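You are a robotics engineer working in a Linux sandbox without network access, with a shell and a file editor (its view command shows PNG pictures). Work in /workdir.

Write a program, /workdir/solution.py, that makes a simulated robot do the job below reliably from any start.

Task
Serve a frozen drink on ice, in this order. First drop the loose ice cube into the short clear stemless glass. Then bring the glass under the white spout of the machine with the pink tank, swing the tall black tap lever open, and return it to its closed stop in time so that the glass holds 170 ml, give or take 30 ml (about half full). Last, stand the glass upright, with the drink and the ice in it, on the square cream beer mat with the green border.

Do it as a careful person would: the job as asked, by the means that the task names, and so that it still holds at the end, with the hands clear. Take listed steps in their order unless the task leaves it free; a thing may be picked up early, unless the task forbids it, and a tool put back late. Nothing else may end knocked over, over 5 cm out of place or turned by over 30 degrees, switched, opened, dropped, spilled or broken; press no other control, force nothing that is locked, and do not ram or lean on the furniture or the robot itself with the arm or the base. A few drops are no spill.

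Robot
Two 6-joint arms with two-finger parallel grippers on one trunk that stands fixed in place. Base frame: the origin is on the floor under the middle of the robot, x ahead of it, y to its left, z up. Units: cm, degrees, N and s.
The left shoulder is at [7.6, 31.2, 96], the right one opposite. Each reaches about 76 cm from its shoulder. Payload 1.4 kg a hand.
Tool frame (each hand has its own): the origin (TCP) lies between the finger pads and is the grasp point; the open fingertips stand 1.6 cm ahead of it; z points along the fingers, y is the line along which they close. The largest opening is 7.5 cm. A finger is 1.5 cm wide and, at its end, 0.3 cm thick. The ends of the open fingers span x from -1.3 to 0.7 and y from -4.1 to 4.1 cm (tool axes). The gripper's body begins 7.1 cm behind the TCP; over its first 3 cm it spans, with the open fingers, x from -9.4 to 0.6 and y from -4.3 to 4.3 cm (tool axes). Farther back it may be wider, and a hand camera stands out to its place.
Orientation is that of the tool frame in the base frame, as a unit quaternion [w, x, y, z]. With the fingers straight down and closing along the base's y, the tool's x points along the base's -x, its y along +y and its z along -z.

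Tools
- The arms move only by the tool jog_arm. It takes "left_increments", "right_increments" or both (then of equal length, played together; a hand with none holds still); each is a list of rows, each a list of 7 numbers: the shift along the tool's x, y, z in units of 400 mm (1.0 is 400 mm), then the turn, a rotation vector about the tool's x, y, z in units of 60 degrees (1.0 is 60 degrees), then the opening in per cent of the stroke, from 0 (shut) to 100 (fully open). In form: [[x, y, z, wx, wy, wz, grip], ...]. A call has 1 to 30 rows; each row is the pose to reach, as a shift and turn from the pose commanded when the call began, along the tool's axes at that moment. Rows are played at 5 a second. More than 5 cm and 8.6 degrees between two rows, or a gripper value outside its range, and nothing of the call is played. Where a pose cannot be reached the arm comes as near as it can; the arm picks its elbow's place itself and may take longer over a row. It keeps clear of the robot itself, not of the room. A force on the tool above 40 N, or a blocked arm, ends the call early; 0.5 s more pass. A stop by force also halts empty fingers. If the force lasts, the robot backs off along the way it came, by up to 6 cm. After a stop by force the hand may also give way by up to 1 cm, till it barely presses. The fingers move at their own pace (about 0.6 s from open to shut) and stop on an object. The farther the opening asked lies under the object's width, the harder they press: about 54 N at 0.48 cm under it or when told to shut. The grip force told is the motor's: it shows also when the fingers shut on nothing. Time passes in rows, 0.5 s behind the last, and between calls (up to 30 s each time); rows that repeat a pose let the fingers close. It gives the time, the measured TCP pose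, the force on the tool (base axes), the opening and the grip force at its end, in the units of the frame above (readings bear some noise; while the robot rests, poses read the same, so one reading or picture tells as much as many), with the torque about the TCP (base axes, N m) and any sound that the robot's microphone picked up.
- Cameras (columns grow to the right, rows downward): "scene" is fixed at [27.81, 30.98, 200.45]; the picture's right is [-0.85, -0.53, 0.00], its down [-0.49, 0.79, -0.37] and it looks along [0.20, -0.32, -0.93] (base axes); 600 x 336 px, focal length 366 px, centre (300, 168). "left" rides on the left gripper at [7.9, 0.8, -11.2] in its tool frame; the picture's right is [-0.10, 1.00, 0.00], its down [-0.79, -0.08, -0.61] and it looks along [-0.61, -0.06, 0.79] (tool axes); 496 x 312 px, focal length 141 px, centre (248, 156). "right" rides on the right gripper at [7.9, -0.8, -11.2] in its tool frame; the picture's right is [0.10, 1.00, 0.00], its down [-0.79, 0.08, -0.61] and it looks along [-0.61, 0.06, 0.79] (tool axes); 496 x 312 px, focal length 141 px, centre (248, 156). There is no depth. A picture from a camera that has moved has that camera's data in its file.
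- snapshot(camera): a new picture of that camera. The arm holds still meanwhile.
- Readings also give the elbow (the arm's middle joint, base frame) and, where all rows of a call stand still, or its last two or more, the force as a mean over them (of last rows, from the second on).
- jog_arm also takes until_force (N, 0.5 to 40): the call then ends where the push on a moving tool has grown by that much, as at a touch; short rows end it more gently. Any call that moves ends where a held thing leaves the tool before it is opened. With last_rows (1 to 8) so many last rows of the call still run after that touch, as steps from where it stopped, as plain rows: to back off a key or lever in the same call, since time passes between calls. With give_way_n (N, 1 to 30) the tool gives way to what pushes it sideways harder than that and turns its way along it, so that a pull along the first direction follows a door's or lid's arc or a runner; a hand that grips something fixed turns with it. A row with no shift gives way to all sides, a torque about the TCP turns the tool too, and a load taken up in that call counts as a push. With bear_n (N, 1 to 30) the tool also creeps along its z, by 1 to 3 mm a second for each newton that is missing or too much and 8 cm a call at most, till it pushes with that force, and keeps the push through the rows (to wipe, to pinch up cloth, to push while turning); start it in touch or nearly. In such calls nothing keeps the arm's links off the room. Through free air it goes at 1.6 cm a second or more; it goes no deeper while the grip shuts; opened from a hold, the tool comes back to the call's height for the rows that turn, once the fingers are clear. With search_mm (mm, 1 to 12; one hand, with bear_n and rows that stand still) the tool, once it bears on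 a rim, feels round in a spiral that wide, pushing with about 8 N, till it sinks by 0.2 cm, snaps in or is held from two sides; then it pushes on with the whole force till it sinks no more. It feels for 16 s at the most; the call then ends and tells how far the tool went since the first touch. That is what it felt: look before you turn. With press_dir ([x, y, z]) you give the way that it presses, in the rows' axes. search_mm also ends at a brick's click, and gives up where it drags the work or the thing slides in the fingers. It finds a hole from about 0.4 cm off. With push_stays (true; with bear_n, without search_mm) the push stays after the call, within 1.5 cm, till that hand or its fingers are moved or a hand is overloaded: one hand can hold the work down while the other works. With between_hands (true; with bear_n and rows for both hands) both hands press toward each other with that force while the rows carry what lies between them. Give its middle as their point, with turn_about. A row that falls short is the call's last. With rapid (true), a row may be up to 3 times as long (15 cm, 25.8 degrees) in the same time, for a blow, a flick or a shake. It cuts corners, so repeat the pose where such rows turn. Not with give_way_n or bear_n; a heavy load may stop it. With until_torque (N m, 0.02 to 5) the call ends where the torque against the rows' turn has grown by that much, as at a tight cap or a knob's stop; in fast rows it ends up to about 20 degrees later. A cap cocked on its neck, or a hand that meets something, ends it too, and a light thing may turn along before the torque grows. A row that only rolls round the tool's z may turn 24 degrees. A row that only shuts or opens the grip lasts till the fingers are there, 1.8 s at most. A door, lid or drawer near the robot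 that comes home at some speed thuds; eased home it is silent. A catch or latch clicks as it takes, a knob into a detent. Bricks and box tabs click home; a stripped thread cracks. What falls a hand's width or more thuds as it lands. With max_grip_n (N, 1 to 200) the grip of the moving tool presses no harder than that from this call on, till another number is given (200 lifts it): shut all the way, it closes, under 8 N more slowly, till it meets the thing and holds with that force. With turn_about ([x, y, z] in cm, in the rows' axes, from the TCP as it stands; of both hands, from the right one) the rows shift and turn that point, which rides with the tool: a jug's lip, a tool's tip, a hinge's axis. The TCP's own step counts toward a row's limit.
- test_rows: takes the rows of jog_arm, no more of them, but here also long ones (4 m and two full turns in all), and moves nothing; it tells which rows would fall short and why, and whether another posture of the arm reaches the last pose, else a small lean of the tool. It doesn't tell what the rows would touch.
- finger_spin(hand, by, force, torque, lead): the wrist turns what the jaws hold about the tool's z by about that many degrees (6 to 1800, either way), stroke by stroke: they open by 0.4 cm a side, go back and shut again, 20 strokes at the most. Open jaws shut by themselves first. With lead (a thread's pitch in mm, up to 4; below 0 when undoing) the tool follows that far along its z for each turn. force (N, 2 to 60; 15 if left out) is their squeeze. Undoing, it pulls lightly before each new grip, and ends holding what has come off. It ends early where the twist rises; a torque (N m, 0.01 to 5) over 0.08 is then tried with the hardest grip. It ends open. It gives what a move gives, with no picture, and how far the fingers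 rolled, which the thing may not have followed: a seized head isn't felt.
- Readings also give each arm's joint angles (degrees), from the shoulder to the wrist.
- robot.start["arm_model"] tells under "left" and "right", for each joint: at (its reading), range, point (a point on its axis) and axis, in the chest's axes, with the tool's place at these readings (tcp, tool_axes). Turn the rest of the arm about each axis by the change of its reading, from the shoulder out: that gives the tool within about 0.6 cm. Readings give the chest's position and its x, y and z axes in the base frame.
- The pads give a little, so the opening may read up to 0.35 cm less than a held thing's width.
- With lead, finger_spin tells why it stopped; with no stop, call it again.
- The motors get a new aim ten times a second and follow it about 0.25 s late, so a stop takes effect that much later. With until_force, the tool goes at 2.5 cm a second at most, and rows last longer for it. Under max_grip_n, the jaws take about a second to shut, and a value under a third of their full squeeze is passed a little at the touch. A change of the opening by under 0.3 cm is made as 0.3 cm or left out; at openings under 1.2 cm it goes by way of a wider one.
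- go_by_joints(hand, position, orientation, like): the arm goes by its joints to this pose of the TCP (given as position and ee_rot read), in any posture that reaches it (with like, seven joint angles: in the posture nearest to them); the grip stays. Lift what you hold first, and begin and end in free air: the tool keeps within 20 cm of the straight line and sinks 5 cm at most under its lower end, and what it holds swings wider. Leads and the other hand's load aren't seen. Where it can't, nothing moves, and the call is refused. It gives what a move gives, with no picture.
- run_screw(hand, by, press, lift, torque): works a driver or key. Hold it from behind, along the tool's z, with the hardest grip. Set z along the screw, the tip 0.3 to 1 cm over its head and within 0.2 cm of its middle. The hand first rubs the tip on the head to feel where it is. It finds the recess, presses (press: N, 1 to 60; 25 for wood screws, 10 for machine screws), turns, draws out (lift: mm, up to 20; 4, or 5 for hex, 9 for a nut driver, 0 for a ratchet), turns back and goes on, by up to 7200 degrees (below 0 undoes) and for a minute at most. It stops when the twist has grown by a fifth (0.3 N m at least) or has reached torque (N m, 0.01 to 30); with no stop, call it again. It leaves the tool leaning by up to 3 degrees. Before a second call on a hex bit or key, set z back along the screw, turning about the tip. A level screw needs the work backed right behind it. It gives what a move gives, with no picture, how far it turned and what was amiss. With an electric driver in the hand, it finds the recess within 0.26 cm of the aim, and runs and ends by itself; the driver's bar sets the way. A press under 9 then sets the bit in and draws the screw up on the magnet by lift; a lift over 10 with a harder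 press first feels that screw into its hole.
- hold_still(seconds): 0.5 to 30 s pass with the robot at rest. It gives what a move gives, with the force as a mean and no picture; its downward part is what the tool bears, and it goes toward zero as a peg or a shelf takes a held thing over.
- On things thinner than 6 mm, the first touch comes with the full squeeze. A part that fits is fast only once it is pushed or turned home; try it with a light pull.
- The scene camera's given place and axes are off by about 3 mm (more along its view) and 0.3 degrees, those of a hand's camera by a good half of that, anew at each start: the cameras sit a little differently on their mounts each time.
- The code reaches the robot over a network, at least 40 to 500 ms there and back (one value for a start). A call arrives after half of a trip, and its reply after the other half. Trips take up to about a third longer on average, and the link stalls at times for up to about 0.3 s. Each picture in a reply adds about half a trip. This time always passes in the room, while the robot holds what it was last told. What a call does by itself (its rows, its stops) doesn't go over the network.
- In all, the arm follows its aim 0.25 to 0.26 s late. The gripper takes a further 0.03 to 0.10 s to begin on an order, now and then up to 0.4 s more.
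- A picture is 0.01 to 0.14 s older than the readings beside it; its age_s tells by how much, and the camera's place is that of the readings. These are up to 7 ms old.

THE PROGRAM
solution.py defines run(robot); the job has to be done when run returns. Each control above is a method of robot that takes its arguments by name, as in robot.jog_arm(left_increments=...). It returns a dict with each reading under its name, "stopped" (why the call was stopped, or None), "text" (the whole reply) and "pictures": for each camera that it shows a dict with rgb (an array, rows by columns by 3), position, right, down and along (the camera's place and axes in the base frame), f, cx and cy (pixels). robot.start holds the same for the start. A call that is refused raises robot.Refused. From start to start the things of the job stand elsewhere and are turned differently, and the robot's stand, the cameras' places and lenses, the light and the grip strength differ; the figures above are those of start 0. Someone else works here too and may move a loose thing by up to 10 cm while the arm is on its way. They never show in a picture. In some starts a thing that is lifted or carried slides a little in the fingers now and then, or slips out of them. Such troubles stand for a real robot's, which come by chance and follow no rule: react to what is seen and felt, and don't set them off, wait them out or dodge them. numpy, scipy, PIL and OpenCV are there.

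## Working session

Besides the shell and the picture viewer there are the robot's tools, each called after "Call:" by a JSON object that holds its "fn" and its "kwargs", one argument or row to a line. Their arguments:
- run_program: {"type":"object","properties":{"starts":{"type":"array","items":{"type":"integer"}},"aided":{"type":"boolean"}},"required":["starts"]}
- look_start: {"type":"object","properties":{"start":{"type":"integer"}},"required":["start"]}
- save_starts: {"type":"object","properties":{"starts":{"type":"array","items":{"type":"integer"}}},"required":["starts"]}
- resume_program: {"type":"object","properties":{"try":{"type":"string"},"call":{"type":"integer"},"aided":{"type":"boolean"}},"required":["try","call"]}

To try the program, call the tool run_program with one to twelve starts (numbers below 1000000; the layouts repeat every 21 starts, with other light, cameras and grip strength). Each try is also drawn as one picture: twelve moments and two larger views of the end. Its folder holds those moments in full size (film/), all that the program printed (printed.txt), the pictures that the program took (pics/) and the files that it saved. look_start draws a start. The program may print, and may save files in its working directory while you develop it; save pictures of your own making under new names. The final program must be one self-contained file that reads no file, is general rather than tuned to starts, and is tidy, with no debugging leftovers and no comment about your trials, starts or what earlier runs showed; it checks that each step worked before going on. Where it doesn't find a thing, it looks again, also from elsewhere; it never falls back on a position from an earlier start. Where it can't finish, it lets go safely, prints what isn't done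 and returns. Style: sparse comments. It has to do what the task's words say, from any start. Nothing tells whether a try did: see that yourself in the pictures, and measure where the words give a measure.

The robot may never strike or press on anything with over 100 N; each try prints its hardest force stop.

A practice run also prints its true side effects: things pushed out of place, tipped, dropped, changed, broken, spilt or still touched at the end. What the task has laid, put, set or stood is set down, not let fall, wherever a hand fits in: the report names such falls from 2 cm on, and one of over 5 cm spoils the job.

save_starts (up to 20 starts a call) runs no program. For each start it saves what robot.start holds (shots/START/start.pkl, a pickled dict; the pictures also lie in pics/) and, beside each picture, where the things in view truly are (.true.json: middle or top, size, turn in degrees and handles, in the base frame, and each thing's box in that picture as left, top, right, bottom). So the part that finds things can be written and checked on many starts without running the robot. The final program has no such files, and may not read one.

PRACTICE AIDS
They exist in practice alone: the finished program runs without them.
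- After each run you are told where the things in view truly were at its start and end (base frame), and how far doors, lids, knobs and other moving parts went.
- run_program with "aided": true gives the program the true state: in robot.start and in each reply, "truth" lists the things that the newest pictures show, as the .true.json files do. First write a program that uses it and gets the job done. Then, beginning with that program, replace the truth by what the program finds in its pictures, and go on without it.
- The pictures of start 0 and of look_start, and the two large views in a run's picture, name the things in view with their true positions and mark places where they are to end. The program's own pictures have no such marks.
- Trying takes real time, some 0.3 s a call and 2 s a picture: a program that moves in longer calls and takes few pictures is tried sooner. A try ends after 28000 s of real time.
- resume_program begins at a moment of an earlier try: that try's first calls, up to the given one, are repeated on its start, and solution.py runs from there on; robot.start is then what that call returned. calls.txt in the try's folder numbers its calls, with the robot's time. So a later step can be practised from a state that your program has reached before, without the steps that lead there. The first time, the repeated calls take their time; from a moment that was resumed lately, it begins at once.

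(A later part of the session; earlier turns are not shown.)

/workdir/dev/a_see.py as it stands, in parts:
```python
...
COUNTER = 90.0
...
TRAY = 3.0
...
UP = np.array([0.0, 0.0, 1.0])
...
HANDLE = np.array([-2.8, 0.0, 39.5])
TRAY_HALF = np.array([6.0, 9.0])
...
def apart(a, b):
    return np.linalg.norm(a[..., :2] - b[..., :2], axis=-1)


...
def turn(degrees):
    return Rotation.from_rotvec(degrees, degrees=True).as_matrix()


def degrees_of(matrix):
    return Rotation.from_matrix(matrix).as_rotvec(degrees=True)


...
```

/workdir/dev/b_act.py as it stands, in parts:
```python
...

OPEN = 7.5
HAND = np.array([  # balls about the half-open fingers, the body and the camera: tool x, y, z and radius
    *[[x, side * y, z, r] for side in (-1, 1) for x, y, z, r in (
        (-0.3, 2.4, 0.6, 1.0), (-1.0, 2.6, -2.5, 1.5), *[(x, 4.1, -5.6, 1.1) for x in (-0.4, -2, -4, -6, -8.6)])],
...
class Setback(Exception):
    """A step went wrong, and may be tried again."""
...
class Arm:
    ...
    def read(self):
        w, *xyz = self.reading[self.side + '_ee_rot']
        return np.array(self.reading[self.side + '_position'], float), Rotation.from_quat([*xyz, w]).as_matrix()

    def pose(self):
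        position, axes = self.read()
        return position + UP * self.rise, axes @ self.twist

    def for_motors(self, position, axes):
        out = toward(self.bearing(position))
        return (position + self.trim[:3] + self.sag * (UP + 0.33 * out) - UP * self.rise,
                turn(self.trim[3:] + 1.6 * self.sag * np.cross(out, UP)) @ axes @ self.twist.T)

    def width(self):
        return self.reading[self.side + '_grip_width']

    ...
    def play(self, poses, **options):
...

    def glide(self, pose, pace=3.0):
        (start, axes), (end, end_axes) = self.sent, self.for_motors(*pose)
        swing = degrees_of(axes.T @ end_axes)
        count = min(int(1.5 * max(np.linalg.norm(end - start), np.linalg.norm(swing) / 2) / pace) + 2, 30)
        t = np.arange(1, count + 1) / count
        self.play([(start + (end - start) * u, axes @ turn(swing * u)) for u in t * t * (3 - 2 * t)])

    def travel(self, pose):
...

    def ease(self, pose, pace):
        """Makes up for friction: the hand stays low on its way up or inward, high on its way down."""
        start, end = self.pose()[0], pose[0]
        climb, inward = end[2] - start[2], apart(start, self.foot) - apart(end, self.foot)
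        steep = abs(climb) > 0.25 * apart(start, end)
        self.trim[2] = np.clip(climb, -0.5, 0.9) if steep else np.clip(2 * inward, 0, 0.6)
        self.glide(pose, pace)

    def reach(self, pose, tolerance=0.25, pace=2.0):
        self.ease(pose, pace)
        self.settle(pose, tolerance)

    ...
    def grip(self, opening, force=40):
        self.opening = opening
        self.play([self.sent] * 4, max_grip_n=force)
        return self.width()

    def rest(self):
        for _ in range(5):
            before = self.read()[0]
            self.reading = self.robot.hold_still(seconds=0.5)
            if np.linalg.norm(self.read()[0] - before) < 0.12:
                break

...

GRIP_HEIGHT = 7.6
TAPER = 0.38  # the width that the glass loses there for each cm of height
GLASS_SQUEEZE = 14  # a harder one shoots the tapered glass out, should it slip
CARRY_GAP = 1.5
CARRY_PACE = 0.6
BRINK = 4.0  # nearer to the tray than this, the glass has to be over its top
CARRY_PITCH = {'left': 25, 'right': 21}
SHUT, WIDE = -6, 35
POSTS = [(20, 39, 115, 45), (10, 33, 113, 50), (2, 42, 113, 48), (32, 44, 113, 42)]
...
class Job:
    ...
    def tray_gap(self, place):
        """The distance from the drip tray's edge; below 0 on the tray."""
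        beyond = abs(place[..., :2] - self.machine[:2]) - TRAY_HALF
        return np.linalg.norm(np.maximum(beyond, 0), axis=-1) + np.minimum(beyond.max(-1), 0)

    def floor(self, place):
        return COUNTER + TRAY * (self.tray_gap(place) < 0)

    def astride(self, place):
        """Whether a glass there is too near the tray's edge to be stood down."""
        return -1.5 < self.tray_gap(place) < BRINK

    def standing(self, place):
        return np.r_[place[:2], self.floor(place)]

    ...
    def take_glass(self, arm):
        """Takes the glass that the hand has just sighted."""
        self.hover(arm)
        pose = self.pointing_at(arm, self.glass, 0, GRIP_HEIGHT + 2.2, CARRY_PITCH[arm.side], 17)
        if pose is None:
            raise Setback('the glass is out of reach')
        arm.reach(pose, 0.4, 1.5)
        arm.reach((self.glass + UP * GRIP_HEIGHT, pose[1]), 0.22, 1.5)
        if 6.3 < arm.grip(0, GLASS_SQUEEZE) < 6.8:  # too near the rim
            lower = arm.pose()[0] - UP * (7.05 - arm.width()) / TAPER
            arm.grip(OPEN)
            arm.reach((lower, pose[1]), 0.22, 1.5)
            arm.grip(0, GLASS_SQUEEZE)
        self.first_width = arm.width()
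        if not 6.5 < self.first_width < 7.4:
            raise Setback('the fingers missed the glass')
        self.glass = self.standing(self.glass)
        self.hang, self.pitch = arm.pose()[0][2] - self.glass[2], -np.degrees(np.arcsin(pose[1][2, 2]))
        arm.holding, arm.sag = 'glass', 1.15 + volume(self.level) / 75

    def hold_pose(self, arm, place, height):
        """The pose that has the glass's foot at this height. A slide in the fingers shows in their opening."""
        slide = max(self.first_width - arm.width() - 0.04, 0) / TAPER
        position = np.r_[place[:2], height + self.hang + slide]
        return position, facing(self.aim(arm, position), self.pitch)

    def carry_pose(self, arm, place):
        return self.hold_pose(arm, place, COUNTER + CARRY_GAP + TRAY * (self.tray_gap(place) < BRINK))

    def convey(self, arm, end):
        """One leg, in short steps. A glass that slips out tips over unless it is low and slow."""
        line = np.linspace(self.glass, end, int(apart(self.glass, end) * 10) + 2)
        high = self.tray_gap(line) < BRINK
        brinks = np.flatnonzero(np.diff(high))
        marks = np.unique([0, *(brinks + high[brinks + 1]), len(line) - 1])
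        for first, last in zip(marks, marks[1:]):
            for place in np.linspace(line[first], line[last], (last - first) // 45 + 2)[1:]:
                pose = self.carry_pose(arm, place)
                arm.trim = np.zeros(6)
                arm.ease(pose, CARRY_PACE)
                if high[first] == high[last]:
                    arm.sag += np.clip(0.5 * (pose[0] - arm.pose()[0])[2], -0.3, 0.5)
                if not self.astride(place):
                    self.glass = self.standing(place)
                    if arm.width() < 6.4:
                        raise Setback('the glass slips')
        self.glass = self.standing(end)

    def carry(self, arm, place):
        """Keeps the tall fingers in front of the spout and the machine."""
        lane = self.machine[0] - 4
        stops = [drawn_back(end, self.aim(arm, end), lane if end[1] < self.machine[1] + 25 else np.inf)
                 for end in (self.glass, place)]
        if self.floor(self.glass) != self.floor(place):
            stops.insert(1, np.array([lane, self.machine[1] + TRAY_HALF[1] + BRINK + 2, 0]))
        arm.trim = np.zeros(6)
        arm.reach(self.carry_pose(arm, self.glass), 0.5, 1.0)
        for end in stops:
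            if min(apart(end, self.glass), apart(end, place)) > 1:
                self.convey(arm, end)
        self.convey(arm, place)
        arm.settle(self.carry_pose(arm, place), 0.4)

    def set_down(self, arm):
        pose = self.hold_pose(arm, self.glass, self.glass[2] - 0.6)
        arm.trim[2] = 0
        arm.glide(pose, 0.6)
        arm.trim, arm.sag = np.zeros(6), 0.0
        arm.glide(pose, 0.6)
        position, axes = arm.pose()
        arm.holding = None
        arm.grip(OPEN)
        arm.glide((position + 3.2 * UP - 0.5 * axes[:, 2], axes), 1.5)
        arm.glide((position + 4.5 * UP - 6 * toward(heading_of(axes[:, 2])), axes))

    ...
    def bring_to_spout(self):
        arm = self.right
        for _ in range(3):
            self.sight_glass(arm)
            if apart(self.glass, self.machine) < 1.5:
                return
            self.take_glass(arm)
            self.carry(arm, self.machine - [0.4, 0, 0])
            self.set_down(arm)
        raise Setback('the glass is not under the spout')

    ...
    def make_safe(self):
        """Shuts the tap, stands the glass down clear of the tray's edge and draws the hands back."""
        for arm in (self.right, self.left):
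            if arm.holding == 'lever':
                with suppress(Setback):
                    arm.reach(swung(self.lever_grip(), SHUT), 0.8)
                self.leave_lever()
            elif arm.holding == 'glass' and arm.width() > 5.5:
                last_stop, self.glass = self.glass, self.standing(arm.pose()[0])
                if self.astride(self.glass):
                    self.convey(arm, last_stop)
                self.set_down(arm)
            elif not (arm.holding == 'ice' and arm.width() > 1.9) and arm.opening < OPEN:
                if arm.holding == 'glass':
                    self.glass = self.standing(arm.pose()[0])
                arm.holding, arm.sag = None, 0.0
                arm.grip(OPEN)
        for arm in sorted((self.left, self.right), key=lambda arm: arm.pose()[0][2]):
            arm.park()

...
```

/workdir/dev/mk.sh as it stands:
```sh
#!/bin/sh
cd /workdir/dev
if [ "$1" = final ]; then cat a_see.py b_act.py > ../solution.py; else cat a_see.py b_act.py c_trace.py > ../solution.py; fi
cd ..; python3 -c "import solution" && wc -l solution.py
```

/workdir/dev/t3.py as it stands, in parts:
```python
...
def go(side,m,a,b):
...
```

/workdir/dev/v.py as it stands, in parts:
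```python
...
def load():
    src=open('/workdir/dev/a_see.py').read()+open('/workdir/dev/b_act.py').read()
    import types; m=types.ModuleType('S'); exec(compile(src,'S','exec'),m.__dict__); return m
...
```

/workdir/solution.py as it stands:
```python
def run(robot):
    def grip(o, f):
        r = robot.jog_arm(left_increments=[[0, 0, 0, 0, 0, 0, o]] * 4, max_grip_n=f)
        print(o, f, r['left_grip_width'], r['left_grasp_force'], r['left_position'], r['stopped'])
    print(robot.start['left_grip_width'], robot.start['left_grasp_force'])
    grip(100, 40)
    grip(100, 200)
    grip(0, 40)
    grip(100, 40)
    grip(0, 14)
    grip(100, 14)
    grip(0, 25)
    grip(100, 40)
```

```bash
cd /workdir && cp dev/b_act.py dev/b_act.bak2 && python3 - <<'EOF'
p='dev/b_act.py'; s=open(p).read()
def rep(a,b,n=1):
    global s
    assert s.count(a)==n,(a,s.count(a)); s=s.replace(a,b)
rep('''    def glide(self, pose, pace=3.0):
        (start, axes), (end, end_axes) = self.sent, self.for_motors(*pose)
        swing = degrees_of(axes.T @ end_axes)
        count = min(int(1.5 * max(np.linalg.norm(end - start), np.linalg.norm(swing) / 2) / pace) + 2, 30)
        t = np.arange(1, count + 1) / count
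        self.play([(start + (end - start) * u, axes @ turn(swing * u)) for u in t * t * (3 - 2 * t)])
''','''    def way(self, origin, pose, pace):
        (start, axes), (end, end_axes) = origin, self.for_motors(*pose)
        swing = degrees_of(axes.T @ end_axes)
        count = min(int(1.5 * max(np.linalg.norm(end - start), np.linalg.norm(swing) / 2) / pace) + 2, ROWS)
        t = np.arange(1, count + 1) / count
        return [(start + (end - start) * u, axes @ turn(swing * u)) for u in t * t * (3 - 2 * t)]

    def glide(self, pose, pace=3.0):
        self.play(self.way(self.sent, pose, pace))
''')
rep('''    def ease(self, pose, pace):
        """Makes up for friction: the hand stays low on its way up or inward, high on its way down."""
        start, end = self.pose()[0], pose[0]
        climb, inward = end[2] - start[2], apart(start, self.foot) - apart(end, self.foot)
        steep = abs(climb) > 0.25 * apart(start, end)
        self.trim[2] = np.clip(climb, -0.5, 0.9) if steep else np.clip(2 * inward, 0, 0.6)
        self.glide(pose, pace)

    def reach(self, pose, tolerance=0.25, pace=2.0):
        self.ease(pose, pace)
''','''    def ease(self, poses, pace):
        """Makes up for friction: the hand stays low on its way up or inward, high on its way down."""
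        rows = [self.sent]
        for (start, _), (end, axes) in zip([self.pose(), *poses], poses):
            climb, inward = end[2] - start[2], apart(start, self.foot) - apart(end, self.foot)
            steep = abs(climb) > 0.25 * apart(start, end)
            self.trim[2] = np.clip(climb, -0.5, 0.9) if steep else np.clip(2 * inward, 0, 0.6)
            rows += self.way(rows[-1], (end, axes), pace)
        for first in range(1, len(rows), ROWS):
            self.play(rows[first:first + ROWS])

    def reach(self, pose, tolerance=0.25, pace=2.0):
        self.ease([pose], pace)
''')
rep('''OPEN = 7.5
''','''OPEN = 7.5
ROWS = 30
''')
rep('''    def rest(self):
''','''    def release(self):
        """The motor leaves out a small change of the opening; a firm squeeze makes it a larger one."""
        for force in (25, 50, 50):
            self.grip(OPEN)
            if self.reading[self.side + '_grasp_force'] < 4:
                self.holding = None
                return
            self.grip(0, force)
        raise Setback('the fingers do not open')

    def rest(self):
''')
rep('''        if 6.3 < arm.grip(0, GLASS_SQUEEZE) < 6.8:  # too near the rim
            lower = arm.pose()[0] - UP * (7.05 - arm.width()) / TAPER
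            arm.grip(OPEN)
            arm.reach((lower, pose[1]), 0.22, 1.5)
            arm.grip(0, GLASS_SQUEEZE)
''','''        if 0.25 < abs(arm.grip(0, GLASS_SQUEEZE) - GRIP_WIDTH) < 0.75:  # too near the rim or the belly
            better = arm.pose()[0] + UP * (arm.width() - GRIP_WIDTH) / TAPER
            arm.release()
            arm.reach((better, pose[1]), 0.22, 1.5)
            arm.grip(0, GLASS_SQUEEZE)
''')
rep('''GRIP_HEIGHT = 7.6
''','''GRIP_HEIGHT = 7.6
GRIP_WIDTH = 7.05
''')
rep('''CARRY_PACE = 0.6
BRINK = 4.0  # nearer to the tray than this, the glass has to be over its top
''','''BRINK = 4.0  # nearer to the tray than this, the glass has to be over its top
RAMP = 2.0
''')
a=s.index("    def carry_pose(self, arm, place):"); b=s.index("    def carry(self, arm, place):")
s=s[:a]+'''    def carry_pose(self, arm, place):
        step_up = TRAY * np.clip((BRINK + RAMP - self.tray_gap(place)) / RAMP, 0, 1)
        return self.hold_pose(arm, place, COUNTER + CARRY_GAP + step_up)

    def stride(self, arm, places, pace):
        poses = [self.carry_pose(arm, place) for place in places]
        arm.trim = np.zeros(6)
        arm.ease(poses, pace)
        if not self.astride(places[-1]):
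            self.glass = self.standing(places[-1])
            if arm.width() < 6.4:
                raise Setback('the glass slips')
        return (poses[-1][0] - arm.pose()[0])[2]

    def convey(self, arm, end):
        """One leg: low and in short, slow steps, but over the tray's edge in one go, as a fall there tips the glass."""
        line = np.linspace(self.glass, end, int(apart(self.glass, end) * 10) + 2)
        by_edge = (self.tray_gap(line) > -RAMP) & (self.tray_gap(line) < BRINK + RAMP)
        marks = np.unique([0, *np.flatnonzero(np.diff(by_edge)), len(line) - 1])
        for first, last in zip(marks, marks[1:]):
            stretch = line[first:last + 1]
            if by_edge[last]:
                corners = np.flatnonzero(np.diff(self.tray_gap(stretch) < BRINK))
                self.stride(arm, stretch[[*corners, -1]], 1.5)
            elif len(stretch) > 3:
                for place in np.linspace(*stretch[[0, -1]], len(stretch) // 45 + 2)[1:]:
                    droop = self.stride(arm, [place], 0.6)
                    arm.sag += np.clip(0.5 * droop, -0.3, 0.5)
        self.glass = self.standing(end)

'''+s[b:]
rep("self.machine[1] + TRAY_HALF[1] + BRINK + 2, 0]","self.machine[1] + TRAY_HALF[1] + BRINK + RAMP + 0.1, 0]")
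rep('''        position, axes = arm.pose()
        arm.holding = None
        arm.grip(OPEN)
        arm.glide((position + 3.2''','''        position, axes = arm.pose()
        arm.release()
        arm.glide((position + 3.2''')
rep('''        arm = self.right
        arm.holding = None
        arm.grip(OPEN)
        arm.glide((self.machine + HANDLE''','''        arm = self.right
        arm.release()
        arm.glide((self.machine + HANDLE''')
rep('''                arm.holding, arm.sag = None, 0.0
                arm.grip(OPEN)
''','''                arm.sag = 0.0
                arm.release()
''')
open(p,'w').write(s)
EOF
sh dev/mk.sh final; awk 'length>120' solution.py; cat dev/t3.py; grep -h "release\|grip<leave_lever\|grip<set_down" runs/046_start13[789]/trace.txt | head -3
```

```text
1235 solution.py
import sys; sys.path.insert(0,'/workdir')
import numpy as np, solution as S
np.set_printoptions(precision=1,suppress=True,linewidth=200)
class R:
    start={'left_position':[30,50,90],'left_ee_rot':[0,0,1,0],'right_position':[30,-30,90],'right_ee_rot':[0,0,1,0],'left_grip_width':7,'right_grip_width':7}
def go(side,m,a,b):
    j=S.Job(R); j.machine=np.array([*m,90.]); j.bottle=np.array([m[0]-7,m[1]+74,90.]); arm=getattr(j,side)
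    j.glass=j.standing(np.array([*a,0.])); j.hang=7.4; j.first_width=7; j.pitch=S.CARRY_PITCH[side]
    out=[]
    def play(poses,**k):
        arm.sent=poses[-1]
    def ease(pose,pace):
        arm.pose=lambda:pose
        out.append('%.0f,%.0f,%.1f/%.0f(%+.0f)%s'%(*(pose[0]-j.machine-[0,0,7.4]),S.heading_of(pose[1][:,2]),S.heading_of(pose[1][:,2])-arm.bearing(pose[0]),'' if arm.reaches(*pose) else '!'))
    arm.ease=ease
    j.carry(arm,np.array([*b,90.])); print(side,m,a,b,'\n  ',' '.join(out))
go('right',(62,-29),(57.7,-10.6),(61.6,-29))
go('right',(67,-34),(69,-12.5),(66.6,-34))
go('right',(62,-34),(69.3,-12.5),(53,-6))
go('right',(62,-34),(61.6,-34),(60.4,3.4))
go('right',(62,-19),(61.6,-19),(64.8,1))
go('right',(67,-19),(66.6,-19),(59,5))
go('right',(62,-19),(55,15.5),(61.6,-19))
go('left',(62,-19),(54,0),(69.4,18))
go('left',(62,-24),(54,0),(57.5,22.4))
go('right',(62,-24),(51,-18),(61.6,-24))
go('right',(62,-24),(58,-20),(61.6,-24))
#74 t153 r [ 62.6 -24.1 100.6] [ 5.8 20.4 -0. ] trim [0. 0. 0. 0. 0. 0.] w 7.51 F [-0.5, 0.3, 1.3] grip<set_down<bring_to_spout
#112 t214 r [ 60.  -24.  129.7] [0.7 3.  0. ] trim [ 0.2 -0.  -0.3 -0.3  0.5  0.1] w 7.51 F [-3.0, 0.3, -2.2] grip<leave_lever<fill
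#150 t295 r [53.5 -0.  97.8] [32.2 20.5  0. ] trim [0. 0. 0. 0. 0. 0.] w 7.51 F [-0.2, 0.3, -0.9] grip<set_down<move_aside<serve
```

```bash
cd /workdir && python3 - <<'EOF'
p='dev/t3.py'; s=open(p).read()
s=s.replace('''    def ease(pose,pace):
        arm.pose=lambda:pose
        out.append(''','''    def ease(poses,pace):
      out.append('|%.1f'%pace)
      for pose in poses:
        arm.pose=lambda:pose
        out.append(''')
open(p,'w').write(s)
EOF
python3 dev/t3.py; sh dev/mk.sh
```

```text
right (62, -29) (57.7, -10.6) (61.6, -29) 
   |1.0 -4,18,1.5/21(+0) |0.6 -4,15,1.5/17(+0) |1.5 -4,13,4.5/15(-0) -4,7,4.5/9(-0) |0.6 -4,3,4.5/5(+0) |0.6 -4,-0,4.5/1(+0) |0.6 -0,0,4.5/1(+0)
right (67, -34) (69, -12.5) (66.6, -34) 
   |1.0 2,22,1.5/16(+0) |0.6 -1,21,1.5/16(+0) |0.6 -4,20,1.5/16(+0) |0.6 -4,17,1.5/13(+0) |0.6 -4,15,1.5/11(+0) |1.5 -4,13,4.5/9(+0) -4,7,4.5/3(+0) |0.6 -4,4,4.5/-0(-0) |0.6 -4,0,4.5/-4(+0) |0.6 -0,0,4.5/-4(+0)
right (62, -34) (69.3, -12.5) (53, -6) 
   |1.0 7,22,1.5/15(+0) |0.6 4,20,1.5/15(+0) |0.6 -0,19,1.5/15(+0) |0.6 -4,18,1.5/15(+0) |0.6 -6,22,1.5/19(+0) |0.6 -7,25,1.5/23(+0) |0.6 -9,28,1.5/27(+0)
right (62, -34) (61.6, -34) (60.4, 3.4) 
   |1.0 -0,0,4.5/-4(+0) |0.6 -4,0,4.5/-4(+0) |0.6 -4,4,4.5/-0(+0) |0.6 -4,7,4.5/3(+0) |1.5 -4,13,4.5/10(+0) -4,15,1.6/12(+0) |0.6 -4,19,1.5/16(+0) |0.6 -3,23,1.5/19(-0) |0.6 -3,26,1.5/23(+0) |0.6 -2,30,1.5/26(-0) |0.6 -2,34,1.5/29(+0) |0.6 -2,37,1.5/32(+0)
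right (62, -19) (61.6, -19) (64.8, 1) 
   |1.0 -0,0,4.5/11(+0) |0.6 -4,-1,4.5/11(+0) |0.6 -4,3,4.5/15(+0) |0.6 -4,7,4.5/19(+0) |1.5 -4,13,4.5/25(+0) -4,15,1.6/26(+0) |0.6 -4,16,1.5/28(+0) |0.6 -1,18,1.5/28(+0) |0.6 3,20,1.5/28(+0)
right (67, -19) (66.6, -19) (59, 5) 
   |1.0 -0,0,4.5/10(+0) |0.6 -4,-1,4.5/10(+0) |0.6 -4,3,4.5/14(+0) |0.6 -4,7,4.5/17(+0) |1.5 -4,13,4.5/23(+0) -4,15,1.6/24(+0) |0.6 -5,18,1.5/28(+0) |0.6 -7,21,1.5/31(+0) |0.6 -8,24,1.5/33(+0)
right (62, -19) (55, 15.5) (61.6, -19) 
   |1.0 -7,34,1.5/43(+0) |0.6 -6,31,1.5/40(+0) |0.6 -6,27,1.5/37(-0) |0.6 -5,23,1.5/34(-0) |0.6 -5,19,1.5/30(+0) |0.6 -4,15,1.5/27(+0) |1.5 -4,13,4.5/25(+0) -4,7,4.5/19(+0) |0.6 -4,3,4.5/15(+0) |0.6 -4,-1,4.5/11(+0) |0.6 -0,0,4.5/11(+0)
left (62, -19) (54, 0) (69.4, 18) 
   |1.0 -8,19,1.5/-32(+0) |0.6 -5,22,1.5/-28(+0) |0.6 -3,25,1.5/-24(-0) |0.6 -0,28,1.5/-21(+0) |0.6 2,31,1.5/-17(+0) |0.6 5,34,1.5/-14(-0) |0.6 7,37,1.5/-11(+0)
left (62, -24) (54, 0) (57.5, 22.4) 
   |1.0 -8,24,1.5/-32(+0) |0.6 -7,28,1.5/-28(+0) |0.6 -7,31,1.5/-25(+0) |0.6 -6,35,1.5/-21(+0) |0.6 -6,39,1.5/-17(+0) |0.6 -5,43,1.5/-13(-0) |0.6 -4,46,1.5/-8(+0)
right (62, -24) (51, -18) (61.6, -24) 
   |1.0 -11,6,3.0/15(+0) |1.5 -10,7,4.5/16(+0) -6,13,4.5/21(+0) -4,15,1.6/22(+0) |1.5 -4,13,4.5/20(-0) -4,7,4.5/14(+0) |0.6 -4,3,4.5/10(+0) |0.6 -4,-0,4.5/6(+0) |0.6 -0,0,4.5/6(+0)
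right (62, -24) (58, -20) (61.6, -24) 
   |1.0 -4,4,4.5/11(+0) |0.6 -4,2,4.5/9(+0) |0.6 -4,-0,4.5/6(+0) |0.6 -0,0,4.5/6(+0)
1304 solution.py
```

```bash
cd /workdir && python3 - <<'EOF'
p='dev/b_act.py'; s=open(p).read()
a='''        if self.floor(self.glass) != self.floor(place):
            stops.insert(1, np.array([lane, self.machine[1] + TRAY_HALF[1] + BRINK + RAMP + 0.1, 0]))
'''
b='''        beside = self.machine[1] + TRAY_HALF[1] + BRINK + RAMP + 0.1
        if (stops[0][1] > beside) != (stops[1][1] > beside) and self.floor(self.glass) != self.floor(place):
            stops.insert(1, np.array([lane, beside, 0]))
'''
assert a in s; open(p,'w').write(s.replace(a,b))
EOF
sh dev/mk.sh final; cat >> dev/t3.py <<'EOF'
go('right',(62,-24),(50,-11),(61.6,-24))
go('right',(62,-24),(64,-10),(61.6,-24))
go('right',(67,-19),(55,-2),(66.6,-19))
EOF
python3 dev/t3.py | tail -10; sh dev/mk.sh
```

```text
1236 solution.py
right (62, -24) (51, -18) (61.6, -24) 
   |1.0 -11,6,3.0/15(+0) |1.5 -10,5,4.4/14(+0) -4,-0,4.5/6(+0) |0.6 -0,0,4.5/6(+0)
right (62, -24) (58, -20) (61.6, -24) 
   |1.0 -4,4,4.5/11(+0) |0.6 -4,2,4.5/9(+0) |0.6 -4,-0,4.5/6(+0) |0.6 -0,0,4.5/6(+0)
right (62, -24) (50, -11) (61.6, -24) 
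   |1.0 -12,13,1.5/23(+0) |0.6 -11,12,1.5/22(+0) |1.5 -10,10,4.4/19(+0) -4,-0,4.5/6(+0) |0.6 -0,0,4.5/6(+0)
right (62, -24) (64, -10) (61.6, -24) 
   |1.0 2,14,3.0/19(+0) |1.5 -1,13,4.5/7(-12) -4,12,4.5/19(+0) |1.5 -4,7,4.5/14(+0) |0.6 -4,3,4.5/10(-0) |0.6 -4,-0,4.5/6(+0) |0.6 -0,0,4.5/6(+0)
right (67, -19) (55, -2) (66.6, -19) 
   |1.0 -12,17,1.5/30(+0) |0.6 -8,16,1.5/27(+0) |0.6 -4,15,1.5/25(+0) |1.5 -4,13,4.5/23(+0) -4,7,4.5/18(+0) |0.6 -4,3,4.5/14(+0) |0.6 -4,-1,4.5/10(+0) |0.6 -0,0,4.5/10(+0)
1305 solution.py
```

Call:
{"fn": "run_program", "kwargs": {
  "starts": [136,130,134,135,138,140,107,122],
  "aided": true
}}

```text
start 136: the program ran to its end; ended at 344 s after 206 calls; force stops 0; side effects: none; picture: runs/049_start136/film.png
truly, at the start (base frame, cm): ice cube middle [50.0, 19.0, 91.2], turned 53.0 degrees; juice glass middle [52.8, 7.8, 94.6], turned -113.0 degrees; beer mat middle [69.0, 25.8, 90.1], turned -60.0 degrees; wine valve stopper middle [49.6, 43.0, 91.5], turned 90.0 degrees; wine valve stopper middle [59.6, 43.0, 91.5], turned 90.0 degrees; finished riesling bottle middle [55.0, 55.0, 105.1], turned -90.0 degrees; frozen drink machine chill switch middle [66.3, -26.5, 109.4], turned to -20.0 degrees (shut -20.0, open 20.0); cup cabinet top drawer middle [63.5, -55.0, 69.2], slid to 0.0 (shut 0.0, open 38.0); lid middle [55.0, 55.0, 119.5], turned -90.0 degrees; mixer cabinet left door middle [48.9, 38.7, 47.0], turned to 0.0 degrees (shut 0.0, open 100.0); frozen drink tap middle [59.2, -19.0, 126.5], turned to -0.0 degrees (shut 0.0, open 35.0)
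truly, at the end (base frame, cm): juice glass middle [69.8, 25.4, 94.8], turned -91.0 degrees; beer mat middle [69.0, 25.8, 90.1], turned -60.0 degrees; wine valve stopper middle [49.6, 43.0, 91.5], turned 90.0 degrees; lid middle [55.0, 55.0, 119.5], turned -90.0 degrees; finished riesling bottle middle [55.0, 55.0, 105.1], turned -90.0 degrees; frozen drink machine chill switch middle [66.3, -26.5, 109.4], turned to -20.0 degrees (shut -20.0, open 20.0); frozen drink tap middle [59.2, -19.0, 126.5], turned to -0.0 degrees (shut 0.0, open 35.0); wine valve stopper middle [59.6, 43.0, 91.5], turned 90.0 degrees; wine dispenser red wine button middle [67.3, -45.5, 113.8], slid to -0.0 (shut 0.0, open 0.3); frozen drink machine stir switch middle [66.3, -11.5, 109.4], turned to -20.0 degrees (shut -20.0, open 20.0); glass froster frost button middle [75.6, 51.0, 115.2], slid to -0.0 (shut 0.0, open 0.3)
truly, parts that move: frozen drink machine chill switch turns from -20 (shut) to 20 (open) degrees: -20 at the start, -20 to -20 on the way, -20 at the end; cup cabinet top drawer slides from 0 (shut) to 380 (open) mm: 0 at the start, 0 to 0 on the way, 0 at the end; mixer cabinet left door turns from 0 (shut) to 100 (open) degrees: 0 at the start, 0 to 0 on the way, 0 at the end; frozen drink tap turns from 0 (shut) to 35 (open) degrees: -0 at the start, -0 to 31.2 on the way, -0 at the end; glass froster frost button slides from 0 (shut) to 3 (open) mm: -0 at the start, -0 to -0 on the way, -0 at the end; frozen drink machine stir switch turns from -20 (shut) to 20 (open) degrees: -20 at the start, -20 to -20 on the way, -20 at the end; wine dispenser red wine button slides from 0 (shut) to 3 (open) mm: -0 at the start, -0 to -0 on the way, -0 at the end; wine dispenser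 size dial turns from 0 (shut) to 120 (open) degrees: 60 at the start, 60 to 60 on the way, 60 at the end
Served about 167 ml on ice.

start 130: the program ran to its end; ended at 351 s after 214 calls; force stops 0; side effects: none; picture: runs/049_start130/film.png
truly, at the start (base frame, cm): ice cube middle [62.6, 27.1, 91.2], turned 142.0 degrees; juice glass middle [55.1, 15.5, 94.6], turned -145.0 degrees; beer mat middle [69.4, 18.1, 90.1], turned 105.0 degrees; wine valve stopper middle [60.1, 43.0, 91.5], turned 90.0 degrees; finished riesling bottle middle [55.0, 55.0, 105.1], turned -90.0 degrees; wine valve stopper middle [70.1, 43.0, 91.5], turned 90.0 degrees; frozen drink machine stir switch middle [66.3, -11.5, 109.4], turned to -20.0 degrees (shut -20.0, open 20.0); cup cabinet top drawer middle [63.5, -55.0, 69.2], slid to 0.0 (shut 0.0, open 38.0); lid middle [55.0, 55.0, 119.5], turned -90.0 degrees; mixer cabinet left door middle [48.9, 38.7, 47.0], turned to 0.0 degrees (shut 0.0, open 100.0); frozen drink tap middle [59.2, -19.0, 126.5], turned to -0.0 degrees (shut 0.0, open 35.0)
truly, at the end (base frame, cm): juice glass middle [69.5, 18.2, 94.8], turned -132.0 degrees; beer mat middle [69.4, 18.1, 90.1], turned 105.0 degrees; lid middle [55.0, 55.0, 119.5], turned -90.0 degrees; finished riesling bottle middle [55.0, 55.0, 105.1], turned -90.0 degrees; frozen drink machine chill switch middle [66.3, -26.5, 109.4], turned to -20.0 degrees (shut -20.0, open 20.0); frozen drink tap middle [59.2, -19.0, 126.5], turned to -0.0 degrees (shut 0.0, open 35.0); wine dispenser red wine button middle [67.3, -45.5, 113.8], slid to -0.0 (shut 0.0, open 0.3); frozen drink machine stir switch middle [66.3, -11.5, 109.4], turned to -20.0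 degrees (shut -20.0, open 20.0); wine valve stopper middle [70.1, 43.0, 91.5], turned 90.0 degrees
truly, parts that move: frozen drink machine stir switch turns from -20 (shut) to 20 (open) degrees: -20 at the start, -20 to -20 on the way, -20 at the end; cup cabinet top drawer slides from 0 (shut) to 380 (open) mm: 0 at the start, 0 to 0 on the way, 0 at the end; mixer cabinet left door turns from 0 (shut) to 100 (open) degrees: 0 at the start, 0 to 0 on the way, 0 at the end; frozen drink tap turns from 0 (shut) to 35 (open) degrees: -0 at the start, -0 to 29.6 on the way, -0 at the end; frozen drink machine chill switch turns from -20 (shut) to 20 (open) degrees: -20 at the start, -20 to -20 on the way, -20 at the end; wine dispenser size dial turns from 0 (shut) to 120 (open) degrees: 60 at the start, 60 to 60 on the way, 60 at the end; wine dispenser red wine button slides from 0 (shut) to 3 (open) mm: -0 at the start, -0 to -0 on the way, -0 at the end; glass froster frost button slides from 0 (shut) to 3 (open) mm: -0 at the start, -0 to -0 on the way, -0 at the end
Served about 155 ml on ice.

start 134: the program ran to its end; ended at 487 s after 294 calls; force stops 0; side effects: none; picture: runs/049_start134/film.png
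truly, at the start (base frame, cm): ice cube middle [49.0, 20.9, 91.2], turned 5.0 degrees; juice glass middle [58.0, -1.2, 94.6], turned 45.0 degrees; beer mat middle [59.1, 22.7, 90.1], turned 14.0 degrees; wine valve stopper middle [52.6, 38.0, 91.5], turned 90.0 degrees; finished riesling bottle middle [55.0, 50.0, 105.1], turned -90.0 degrees; frozen drink machine stir switch middle [66.3, -16.5, 109.4], turned to -20.0 degrees (shut -20.0, open 20.0); lid middle [55.0, 50.0, 119.5], turned -90.0 degrees; tongs middle [55.5, 70.3, 91.5], turned 100.0 degrees; mixer cabinet left door middle [48.9, 33.7, 47.0], turned to 0.0 degrees (shut 0.0, open 100.0); cup cabinet top drawer middle [63.5, -60.0, 69.2], slid to 0.0 (shut 0.0, open 38.0); frozen drink tap middle [59.2, -24.0, 126.5], turned to -0.0 degrees (shut 0.0, open 35.0)
truly, at the end (base frame, cm): juice glass middle [59.3, 23.0, 94.8], turned 80.0 degrees; beer mat middle [59.1, 22.7, 90.1], turned 14.0 degrees; wine valve stopper middle [52.6, 38.0, 91.5], turned 90.0 degrees; lid middle [55.0, 50.0, 119.5], turned -90.0 degrees; finished riesling bottle middle [55.0, 50.0, 105.1], turned -90.0 degrees; frozen drink tap middle [59.2, -24.0, 126.5], turned to -0.0 degrees (shut 0.0, open 35.0); frozen drink machine chill switch middle [66.3, -31.5, 109.4], turned to -20.0 degrees (shut -20.0, open 20.0); wine valve stopper middle [62.6, 38.0, 91.5], turned 90.0 degrees; frozen drink machine stir switch middle [66.3, -16.5, 109.4], turned to -20.0 degrees (shut -20.0, open 20.0); wine dispenser red wine button middle [67.3, -50.5, 113.8], slid to -0.0 (shut 0.0, open 0.3); glass froster frost button middle [78.6, 46.0, 115.2], slid to -0.0 (shut 0.0, open 0.3)
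truly, parts that move: frozen drink machine stir switch turns from -20 (shut) to 20 (open) degrees: -20 at the start, -20 to -20 on the way, -20 at the end; mixer cabinet left door turns from 0 (shut) to 100 (open) degrees: 0 at the start, 0 to 0 on the way, 0 at the end; cup cabinet top drawer slides from 0 (shut) to 380 (open) mm: 0 at the start, 0 to 0 on the way, 0 at the end; frozen drink tap turns from 0 (shut) to 35 (open) degrees: -0 at the start, -0 to 30.4 on the way, -0 at the end; glass froster frost button slides from 0 (shut) to 3 (open) mm: -0 at the start, -0 to -0 on the way, -0 at the end; frozen drink machine chill switch turns from -20 (shut) to 20 (open) degrees: -20 at the start, -20 to -20 on the way, -20 at the end; wine dispenser red wine button slides from 0 (shut) to 3 (open) mm: -0 at the start, -0 to -0 on the way, -0 at the end; soda carbonator head slides from 0 (shut) to 40 (open) mm: 1.2 at the start, 1.2 to 1.2 on the way, 1.2 at the end
Setback: the right arm stopped in row 8 (right hand): the held thing left the tool; the commanded pose is now 
Setback: the right arm stopped in row 6 (right hand): the held thing left the tool; the commanded pose is now 
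Setback: the left arm stopped in row 10 (left hand): the held thing left the tool; the commanded pose is now t
Setback: the left arm stopped in row 11 (left hand): the held thing left the tool; the commanded pose is now t
Served about 163 ml on ice.

start 135: the program ran to its end; ended at 388 s after 213 calls; force stops 0; side effects: juice glass tipped; spilled 158 ml or g; something was spilt; picture: runs/049_start135/film.png
truly, at the start (base frame, cm): ice cube middle [57.7, 38.3, 91.2], turned -94.0 degrees; juice glass middle [56.2, 0.1, 94.6], turned -133.0 degrees; beer mat middle [57.7, 13.9, 90.1], turned -36.0 degrees; wine valve stopper middle [56.0, 46.7, 91.5], turned 90.0 degrees; finished riesling bottle middle [55.0, 55.0, 105.1], turned -90.0 degrees; tongs middle [55.5, 75.3, 91.5], turned 100.0 degrees; frozen drink machine chill switch middle [66.3, -26.5, 109.4], turned to -20.0 degrees (shut -20.0, open 20.0); frozen drink machine stir switch middle [66.3, -11.5, 109.4], turned to -20.0 degrees (shut -20.0, open 20.0); lid middle [55.0, 55.0, 119.5], turned -90.0 degrees; cup cabinet top drawer middle [63.5, -55.0, 69.2], slid to 0.0 (shut 0.0, open 38.0); frozen drink tap middle [59.2, -19.0, 126.5], turned to -0.0 degrees (shut 0.0, open 35.0)
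truly, at the end (base frame, cm): juice glass middle [63.4, 1.7, 93.7], turned -40.0 degrees; beer mat middle [57.7, 13.9, 90.1], turned -36.0 degrees; lid middle [55.0, 55.0, 119.5], turned -90.0 degrees; finished riesling bottle middle [55.0, 55.0, 105.1], turned -90.0 degrees; wine valve stopper middle [56.0, 46.7, 91.5], turned 90.0 degrees; frozen drink machine chill switch middle [66.3, -26.5, 109.4], turned to -20.0 degrees (shut -20.0, open 20.0); frozen drink tap middle [59.2, -19.0, 126.5], turned to -0.0 degrees (shut 0.0, open 35.0); wine dispenser red wine button middle [67.3, -45.5, 113.8], slid to -0.0 (shut 0.0, open 0.3); frozen drink machine stir switch middle [66.3, -11.5, 109.4], turned to -20.0 degrees (shut -20.0, open 20.0); wine valve stopper middle [66.0, 46.7, 91.5], turned 90.0 degrees
truly, parts that move: frozen drink machine chill switch turns from -20 (shut) to 20 (open) degrees: -20 at the start, -20 to -20 on the way, -20 at the end; frozen drink machine stir switch turns from -20 (shut) to 20 (open) degrees: -20 at the start, -20 to -20 on the way, -20 at the end; cup cabinet top drawer slides from 0 (shut) to 380 (open) mm: 0 at the start, 0 to 0 on the way, 0 at the end; frozen drink tap turns from 0 (shut) to 35 (open) degrees: -0 at the start, -0 to 31.4 on the way, -0 at the end; wine dispenser red wine button slides from 0 (shut) to 3 (open) mm: -0 at the start, -0 to -0 on the way, -0 at the end; wine dispenser size dial turns from 0 (shut) to 120 (open) degrees: 60 at the start, 60 to 60 on the way, 60 at the end; soda carbonator head slides from 0 (shut) to 40 (open) mm: 1.2 at the start, 1.2 to 1.2 on the way, 1.2 at the end; ice crusher crank turns from 0 (shut) to 360 (open) degrees: -0 at the start, -0 to -0 on the way,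 -0 at the end
Setback: the right arm stopped in row 9 (right hand): the held thing left the tool; the commanded pose is now 
Setback: the glass is not where it was
Setback: the right arm cannot reach
Setback: the mat is not where it was
Setback: the right arm cannot reach
Setback: the mat is not where it was
Not done: stand the glass on the mat

start 138: the program ran to its end; ended at 195 s after 109 calls; force stops 0; side effects: juice glass tipped; juice glass was dropped, not set down; picture: runs/049_start138/film.png
truly, at the start (base frame, cm): ice cube middle [49.6, 24.8, 91.2], turned 88.0 degrees; juice glass middle [57.0, 0.9, 94.6], turned -176.0 degrees; beer mat middle [58.6, 15.6, 90.1], turned 82.0 degrees; wine valve stopper middle [58.2, 38.0, 91.5], turned 90.0 degrees; finished riesling bottle middle [55.0, 50.0, 105.1], turned -90.0 degrees; frozen drink machine chill switch middle [66.3, -31.5, 109.4], turned to -20.0 degrees (shut -20.0, open 20.0); frozen drink machine stir switch middle [66.3, -16.5, 109.4], turned to -20.0 degrees (shut -20.0, open 20.0); lid middle [55.0, 50.0, 119.5], turned -90.0 degrees; tongs middle [55.5, 70.3, 91.5], turned 100.0 degrees; mixer cabinet left door middle [48.9, 33.7, 47.0], turned to 0.0 degrees (shut 0.0, open 100.0); cup cabinet top drawer middle [63.5, -60.0, 69.2], slid to 0.0 (shut 0.0, open 38.0); frozen drink tap middle [59.2, -24.0, 126.5], turned to -0.0 degrees (shut 0.0, open 35.0)
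truly, at the end (base frame, cm): ice cube middle [57.9, 8.1, 91.2], turned 74.0 degrees; juice glass middle [56.4, -1.2, 93.7], turned -177.0 degrees; beer mat middle [58.6, 15.6, 90.1], turned 82.0 degrees; wine valve stopper middle [48.2, 38.0, 91.5], turned 90.0 degrees; lid middle [55.0, 50.0, 119.5], turned -90.0 degrees; finished riesling bottle middle [55.0, 50.0, 105.1], turned -90.0 degrees; frozen drink tap middle [59.2, -24.0, 126.5], turned to -0.0 degrees (shut 0.0, open 35.0); wine valve stopper middle [58.2, 38.0, 91.5], turned 90.0 degrees; frozen drink machine chill switch middle [66.3, -31.5, 109.4], turned to -20.0 degrees (shut -20.0, open 20.0); frozen drink machine stir switch middle [66.3, -16.5, 109.4], turned to -20.0 degrees (shut -20.0, open 20.0); glass froster frost button middle [74.2, 46.0, 115.2], slid to -0.0 (shut 0.0, open 0.3)
truly, parts that move: frozen drink machine chill switch turns from -20 (shut) to 20 (open) degrees: -20 at the start, -20 to -20 on the way, -20 at the end; frozen drink machine stir switch turns from -20 (shut) to 20 (open) degrees: -20 at the start, -20 to -20 on the way, -20 at the end; mixer cabinet left door turns from 0 (shut) to 100 (open) degrees: 0 at the start, 0 to 0 on the way, 0 at the end; cup cabinet top drawer slides from 0 (shut) to 380 (open) mm: 0 at the start, 0 to 0 on the way, 0 at the end; frozen drink tap turns from 0 (shut) to 35 (open) degrees: -0 at the start, -0 to -0 on the way, -0 at the end; glass froster frost button slides from 0 (shut) to 3 (open) mm: -0 at the start, -0 to -0 on the way, -0 at the end; wine dispenser red wine button slides from 0 (shut) to 3 (open) mm: -0 at the start, -0 to -0 on the way, -0 at the end; soda carbonator head slides from 0 (shut) to 40 (open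) mm: 1.2 at the start, 1.2 to 1.2 on the way, 1.2 at the end
Setback: the right arm stopped in row 13 (right hand): the held thing left the tool; the commanded pose is now
Setback: the glass is not where it was
Setback: the glass is not where it was
Setback: the glass is not where it was
Setback: the glass is not where it was
Setback: the glass is not where it was
Not done: bring the glass under the spout, fill the glass, stand the glass on the mat

start 140: the program ran to its end; ended at 373 s after 193 calls; force stops 0; side effects: none; picture: runs/049_start140/film.png
truly, at the start (base frame, cm): ice cube middle [51.4, 24.2, 91.2], turned 56.0 degrees; juice glass middle [55.8, -8.1, 94.6], turned 169.0 degrees; beer mat middle [54.1, 8.6, 90.1], turned 58.0 degrees; wine valve stopper middle [49.5, 33.0, 91.5], turned 90.0 degrees; wine valve stopper middle [59.5, 33.0, 91.5], turned 90.0 degrees; finished riesling bottle middle [55.0, 45.0, 105.1], turned -90.0 degrees; tongs middle [55.5, 65.3, 91.5], turned 100.0 degrees; frozen drink tap middle [59.2, -29.0, 126.5], turned to -0.0 degrees (shut 0.0, open 35.0); mixer cabinet left door middle [48.9, 28.7, 47.0], turned to 0.0 degrees (shut 0.0, open 100.0)
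truly, at the end (base frame, cm): juice glass middle [54.6, 8.7, 94.8], turned -169.0 degrees; beer mat middle [54.2, 8.7, 90.1], turned 58.0 degrees; wine valve stopper middle [49.5, 33.0, 91.5], turned 90.0 degrees; finished riesling bottle middle [55.0, 45.0, 105.1], turned -90.0 degrees; frozen drink tap middle [59.2, -29.0, 126.5], turned to -0.0 degrees (shut 0.0, open 35.0); wine valve stopper middle [59.5, 33.0, 91.5], turned 90.0 degrees; glass froster frost button middle [75.5, 41.0, 115.2], slid to -0.0 (shut 0.0, open 0.3)
truly, parts that move: frozen drink tap turns from 0 (shut) to 35 (open) degrees: -0 at the start, -0 to 35 on the way, -0 at the end; mixer cabinet left door turns from 0 (shut) to 100 (open) degrees: 0 at the start, 0 to 0 on the way, 0 at the end; glass froster frost button slides from 0 (shut) to 3 (open) mm: -0 at the start, -0 to -0 on the way, -0 at the end; frozen drink machine chill switch turns from -20 (shut) to 20 (open) degrees: -20 at the start, -20 to -20 on the way, -20 at the end; frozen drink machine stir switch turns from -20 (shut) to 20 (open) degrees: -20 at the start, -20 to -20 on the way, -20 at the end; soda carbonator head slides from 0 (shut) to 40 (open) mm: 1.2 at the start, 1.2 to 1.2 on the way, 1.2 at the end; wine dispenser red wine button slides from 0 (shut) to 3 (open) mm: -0 at the start, -0 to -0 on the way, -0 at the end; soda carbonator gas button slides from 0 (shut) to 3 (open) mm: -0 at the start, -0 to -0 on the way, -0 at the end
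Setback: the right arm stopped in row 8 (right hand): the held thing left the tool; the commanded pose is now 
Served about 166 ml on ice.

start 107: the program ran to its end; ended at 362 s after 206 calls; force stops 0; side effects: none; picture: runs/049_start107/film.png
truly, at the start (base frame, cm): ice cube middle [50.9, 15.0, 91.2], turned 158.0 degrees; juice glass middle [49.6, -3.6, 94.6], turned -113.0 degrees; beer mat middle [60.9, 14.2, 90.1], turned 58.0 degrees; wine valve stopper middle [48.4, 33.0, 91.5], turned 90.0 degrees; wine valve stopper middle [58.4, 33.0, 91.5], turned 90.0 degrees; finished riesling bottle middle [55.0, 45.0, 105.1], turned -90.0 degrees; lid middle [55.0, 45.0, 119.5], turned -90.0 degrees; tongs middle [55.5, 65.3, 91.5], turned 100.0 degrees; mixer cabinet left door middle [48.9, 28.7, 47.0], turned to 0.0 degrees (shut 0.0, open 100.0); frozen drink tap middle [59.2, -29.0, 126.5], turned to -0.0 degrees (shut 0.0, open 35.0)
truly, at the end (base frame, cm): juice glass middle [61.2, 14.0, 94.8], turned -96.0 degrees; beer mat middle [60.9, 14.2, 90.1], turned 58.0 degrees; wine valve stopper middle [48.4, 33.0, 91.5], turned 90.0 degrees; lid middle [55.0, 45.0, 119.5], turned -90.0 degrees; finished riesling bottle middle [55.0, 45.0, 105.1], turned -90.0 degrees; frozen drink tap middle [59.2, -29.0, 126.5], turned to -0.0 degrees (shut 0.0, open 35.0); wine valve stopper middle [58.4, 33.0, 91.5], turned 90.0 degrees; frozen drink machine chill switch middle [66.3, -36.5, 109.4], turned to -20.0 degrees (shut -20.0, open 20.0); frozen drink machine stir switch middle [66.3, -21.5, 109.4], turned to -20.0 degrees (shut -20.0, open 20.0); wine dispenser red wine button middle [67.3, -55.5, 113.8], slid to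 -0.0 (shut 0.0, open 0.3); glass froster frost button middle [74.4, 41.0, 115.2], slid to -0.0 (shut 0.0, open 0.3); tongs middle [55.5, 65.3, 91.5], turned 100.0 degrees
truly, parts that move: mixer cabinet left door turns from 0 (shut) to 100 (open) degrees: 0 at the start, 0 to 0 on the way, 0 at the end; frozen drink tap turns from 0 (shut) to 35 (open) degrees: -0 at the start, -0 to 30 on the way, -0 at the end; glass froster frost button slides from 0 (shut) to 3 (open) mm: -0 at the start, -0 to -0 on the way, -0 at the end; frozen drink machine chill switch turns from -20 (shut) to 20 (open) degrees: -20 at the start, -20 to -20 on the way, -20 at the end; frozen drink machine stir switch turns from -20 (shut) to 20 (open) degrees: -20 at the start, -20 to -20 on the way, -20 at the end; soda carbonator head slides from 0 (shut) to 40 (open) mm: 1.2 at the start, 1.2 to 1.2 on the way, 1.2 at the end; wine dispenser red wine button slides from 0 (shut) to 3 (open) mm: -0 at the start, -0 to -0 on the way, -0 at the end; soda carbonator gas button slides from 0 (shut) to 3 (open) mm: -0 at the start, -0 to -0 on the way, -0 at the end
Served about 162 ml on ice.

start 122: the program ran to its end; ended at 296 s after 176 calls; force stops 0; side effects: none; picture: runs/049_start122/film.png
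truly, at the start (base frame, cm): ice cube middle [57.8, 19.4, 91.2], turned -9.0 degrees; juice glass middle [57.7, -10.6, 94.6], turned -96.0 degrees; beer mat middle [51.9, 3.3, 90.1], turned -133.0 degrees; wine valve stopper middle [51.1, 33.0, 91.5], turned 90.0 degrees; wine valve stopper middle [61.1, 33.0, 91.5], turned 90.0 degrees; finished riesling bottle middle [55.0, 45.0, 105.1], turned -90.0 degrees; frozen drink machine chill switch middle [66.3, -36.5, 109.4], turned to -20.0 degrees (shut -20.0, open 20.0); lid middle [55.0, 45.0, 119.5], turned -90.0 degrees; tongs middle [55.5, 65.3, 91.5], turned 100.0 degrees; mixer cabinet left door middle [48.9, 28.7, 47.0], turned to 0.0 degrees (shut 0.0, open 100.0); frozen drink tap middle [59.2, -29.0, 126.5], turned to -0.0 degrees (shut 0.0, open 35.0)
truly, at the end (base frame, cm): juice glass middle [52.5, 3.6, 94.8], turned -80.0 degrees; beer mat middle [52.0, 3.4, 90.1], turned -133.0 degrees; lid middle [55.0, 45.0, 119.5], turned -90.0 degrees; finished riesling bottle middle [55.0, 45.0, 105.1], turned -90.0 degrees; wine valve stopper middle [51.1, 33.0, 91.5], turned 90.0 degrees; frozen drink tap middle [59.2, -29.0, 126.5], turned to -0.0 degrees (shut 0.0, open 35.0); frozen drink machine chill switch middle [66.3, -36.5, 109.4], turned to -20.0 degrees (shut -20.0, open 20.0); wine valve stopper middle [61.1, 33.0, 91.5], turned 90.0 degrees; tongs middle [55.5, 65.3, 91.5], turned 100.0 degrees; glass froster frost button middle [77.1, 41.0, 115.2], slid to -0.0 (shut 0.0, open 0.3)
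truly, parts that move: frozen drink machine chill switch turns from -20 (shut) to 20 (open) degrees: -20 at the start, -20 to -20 on the way, -20 at the end; mixer cabinet left door turns from 0 (shut) to 100 (open) degrees: 0 at the start, 0 to 0 on the way, 0 at the end; frozen drink tap turns from 0 (shut) to 35 (open) degrees: -0 at the start, -0 to 33.9 on the way, -0 at the end; glass froster frost button slides from 0 (shut) to 3 (open) mm: -0 at the start, -0 to -0 on the way, -0 at the end; frozen drink machine stir switch turns from -20 (shut) to 20 (open) degrees: -20 at the start, -20 to -20 on the way, -20 at the end; wine dispenser red wine button slides from 0 (shut) to 3 (open) mm: -0 at the start, -0 to -0 on the way, -0 at the end; soda carbonator head slides from 0 (shut) to 40 (open) mm: 1.2 at the start, 1.2 to 1.2 on the way, 1.2 at the end
Served about 157 ml on ice.
```

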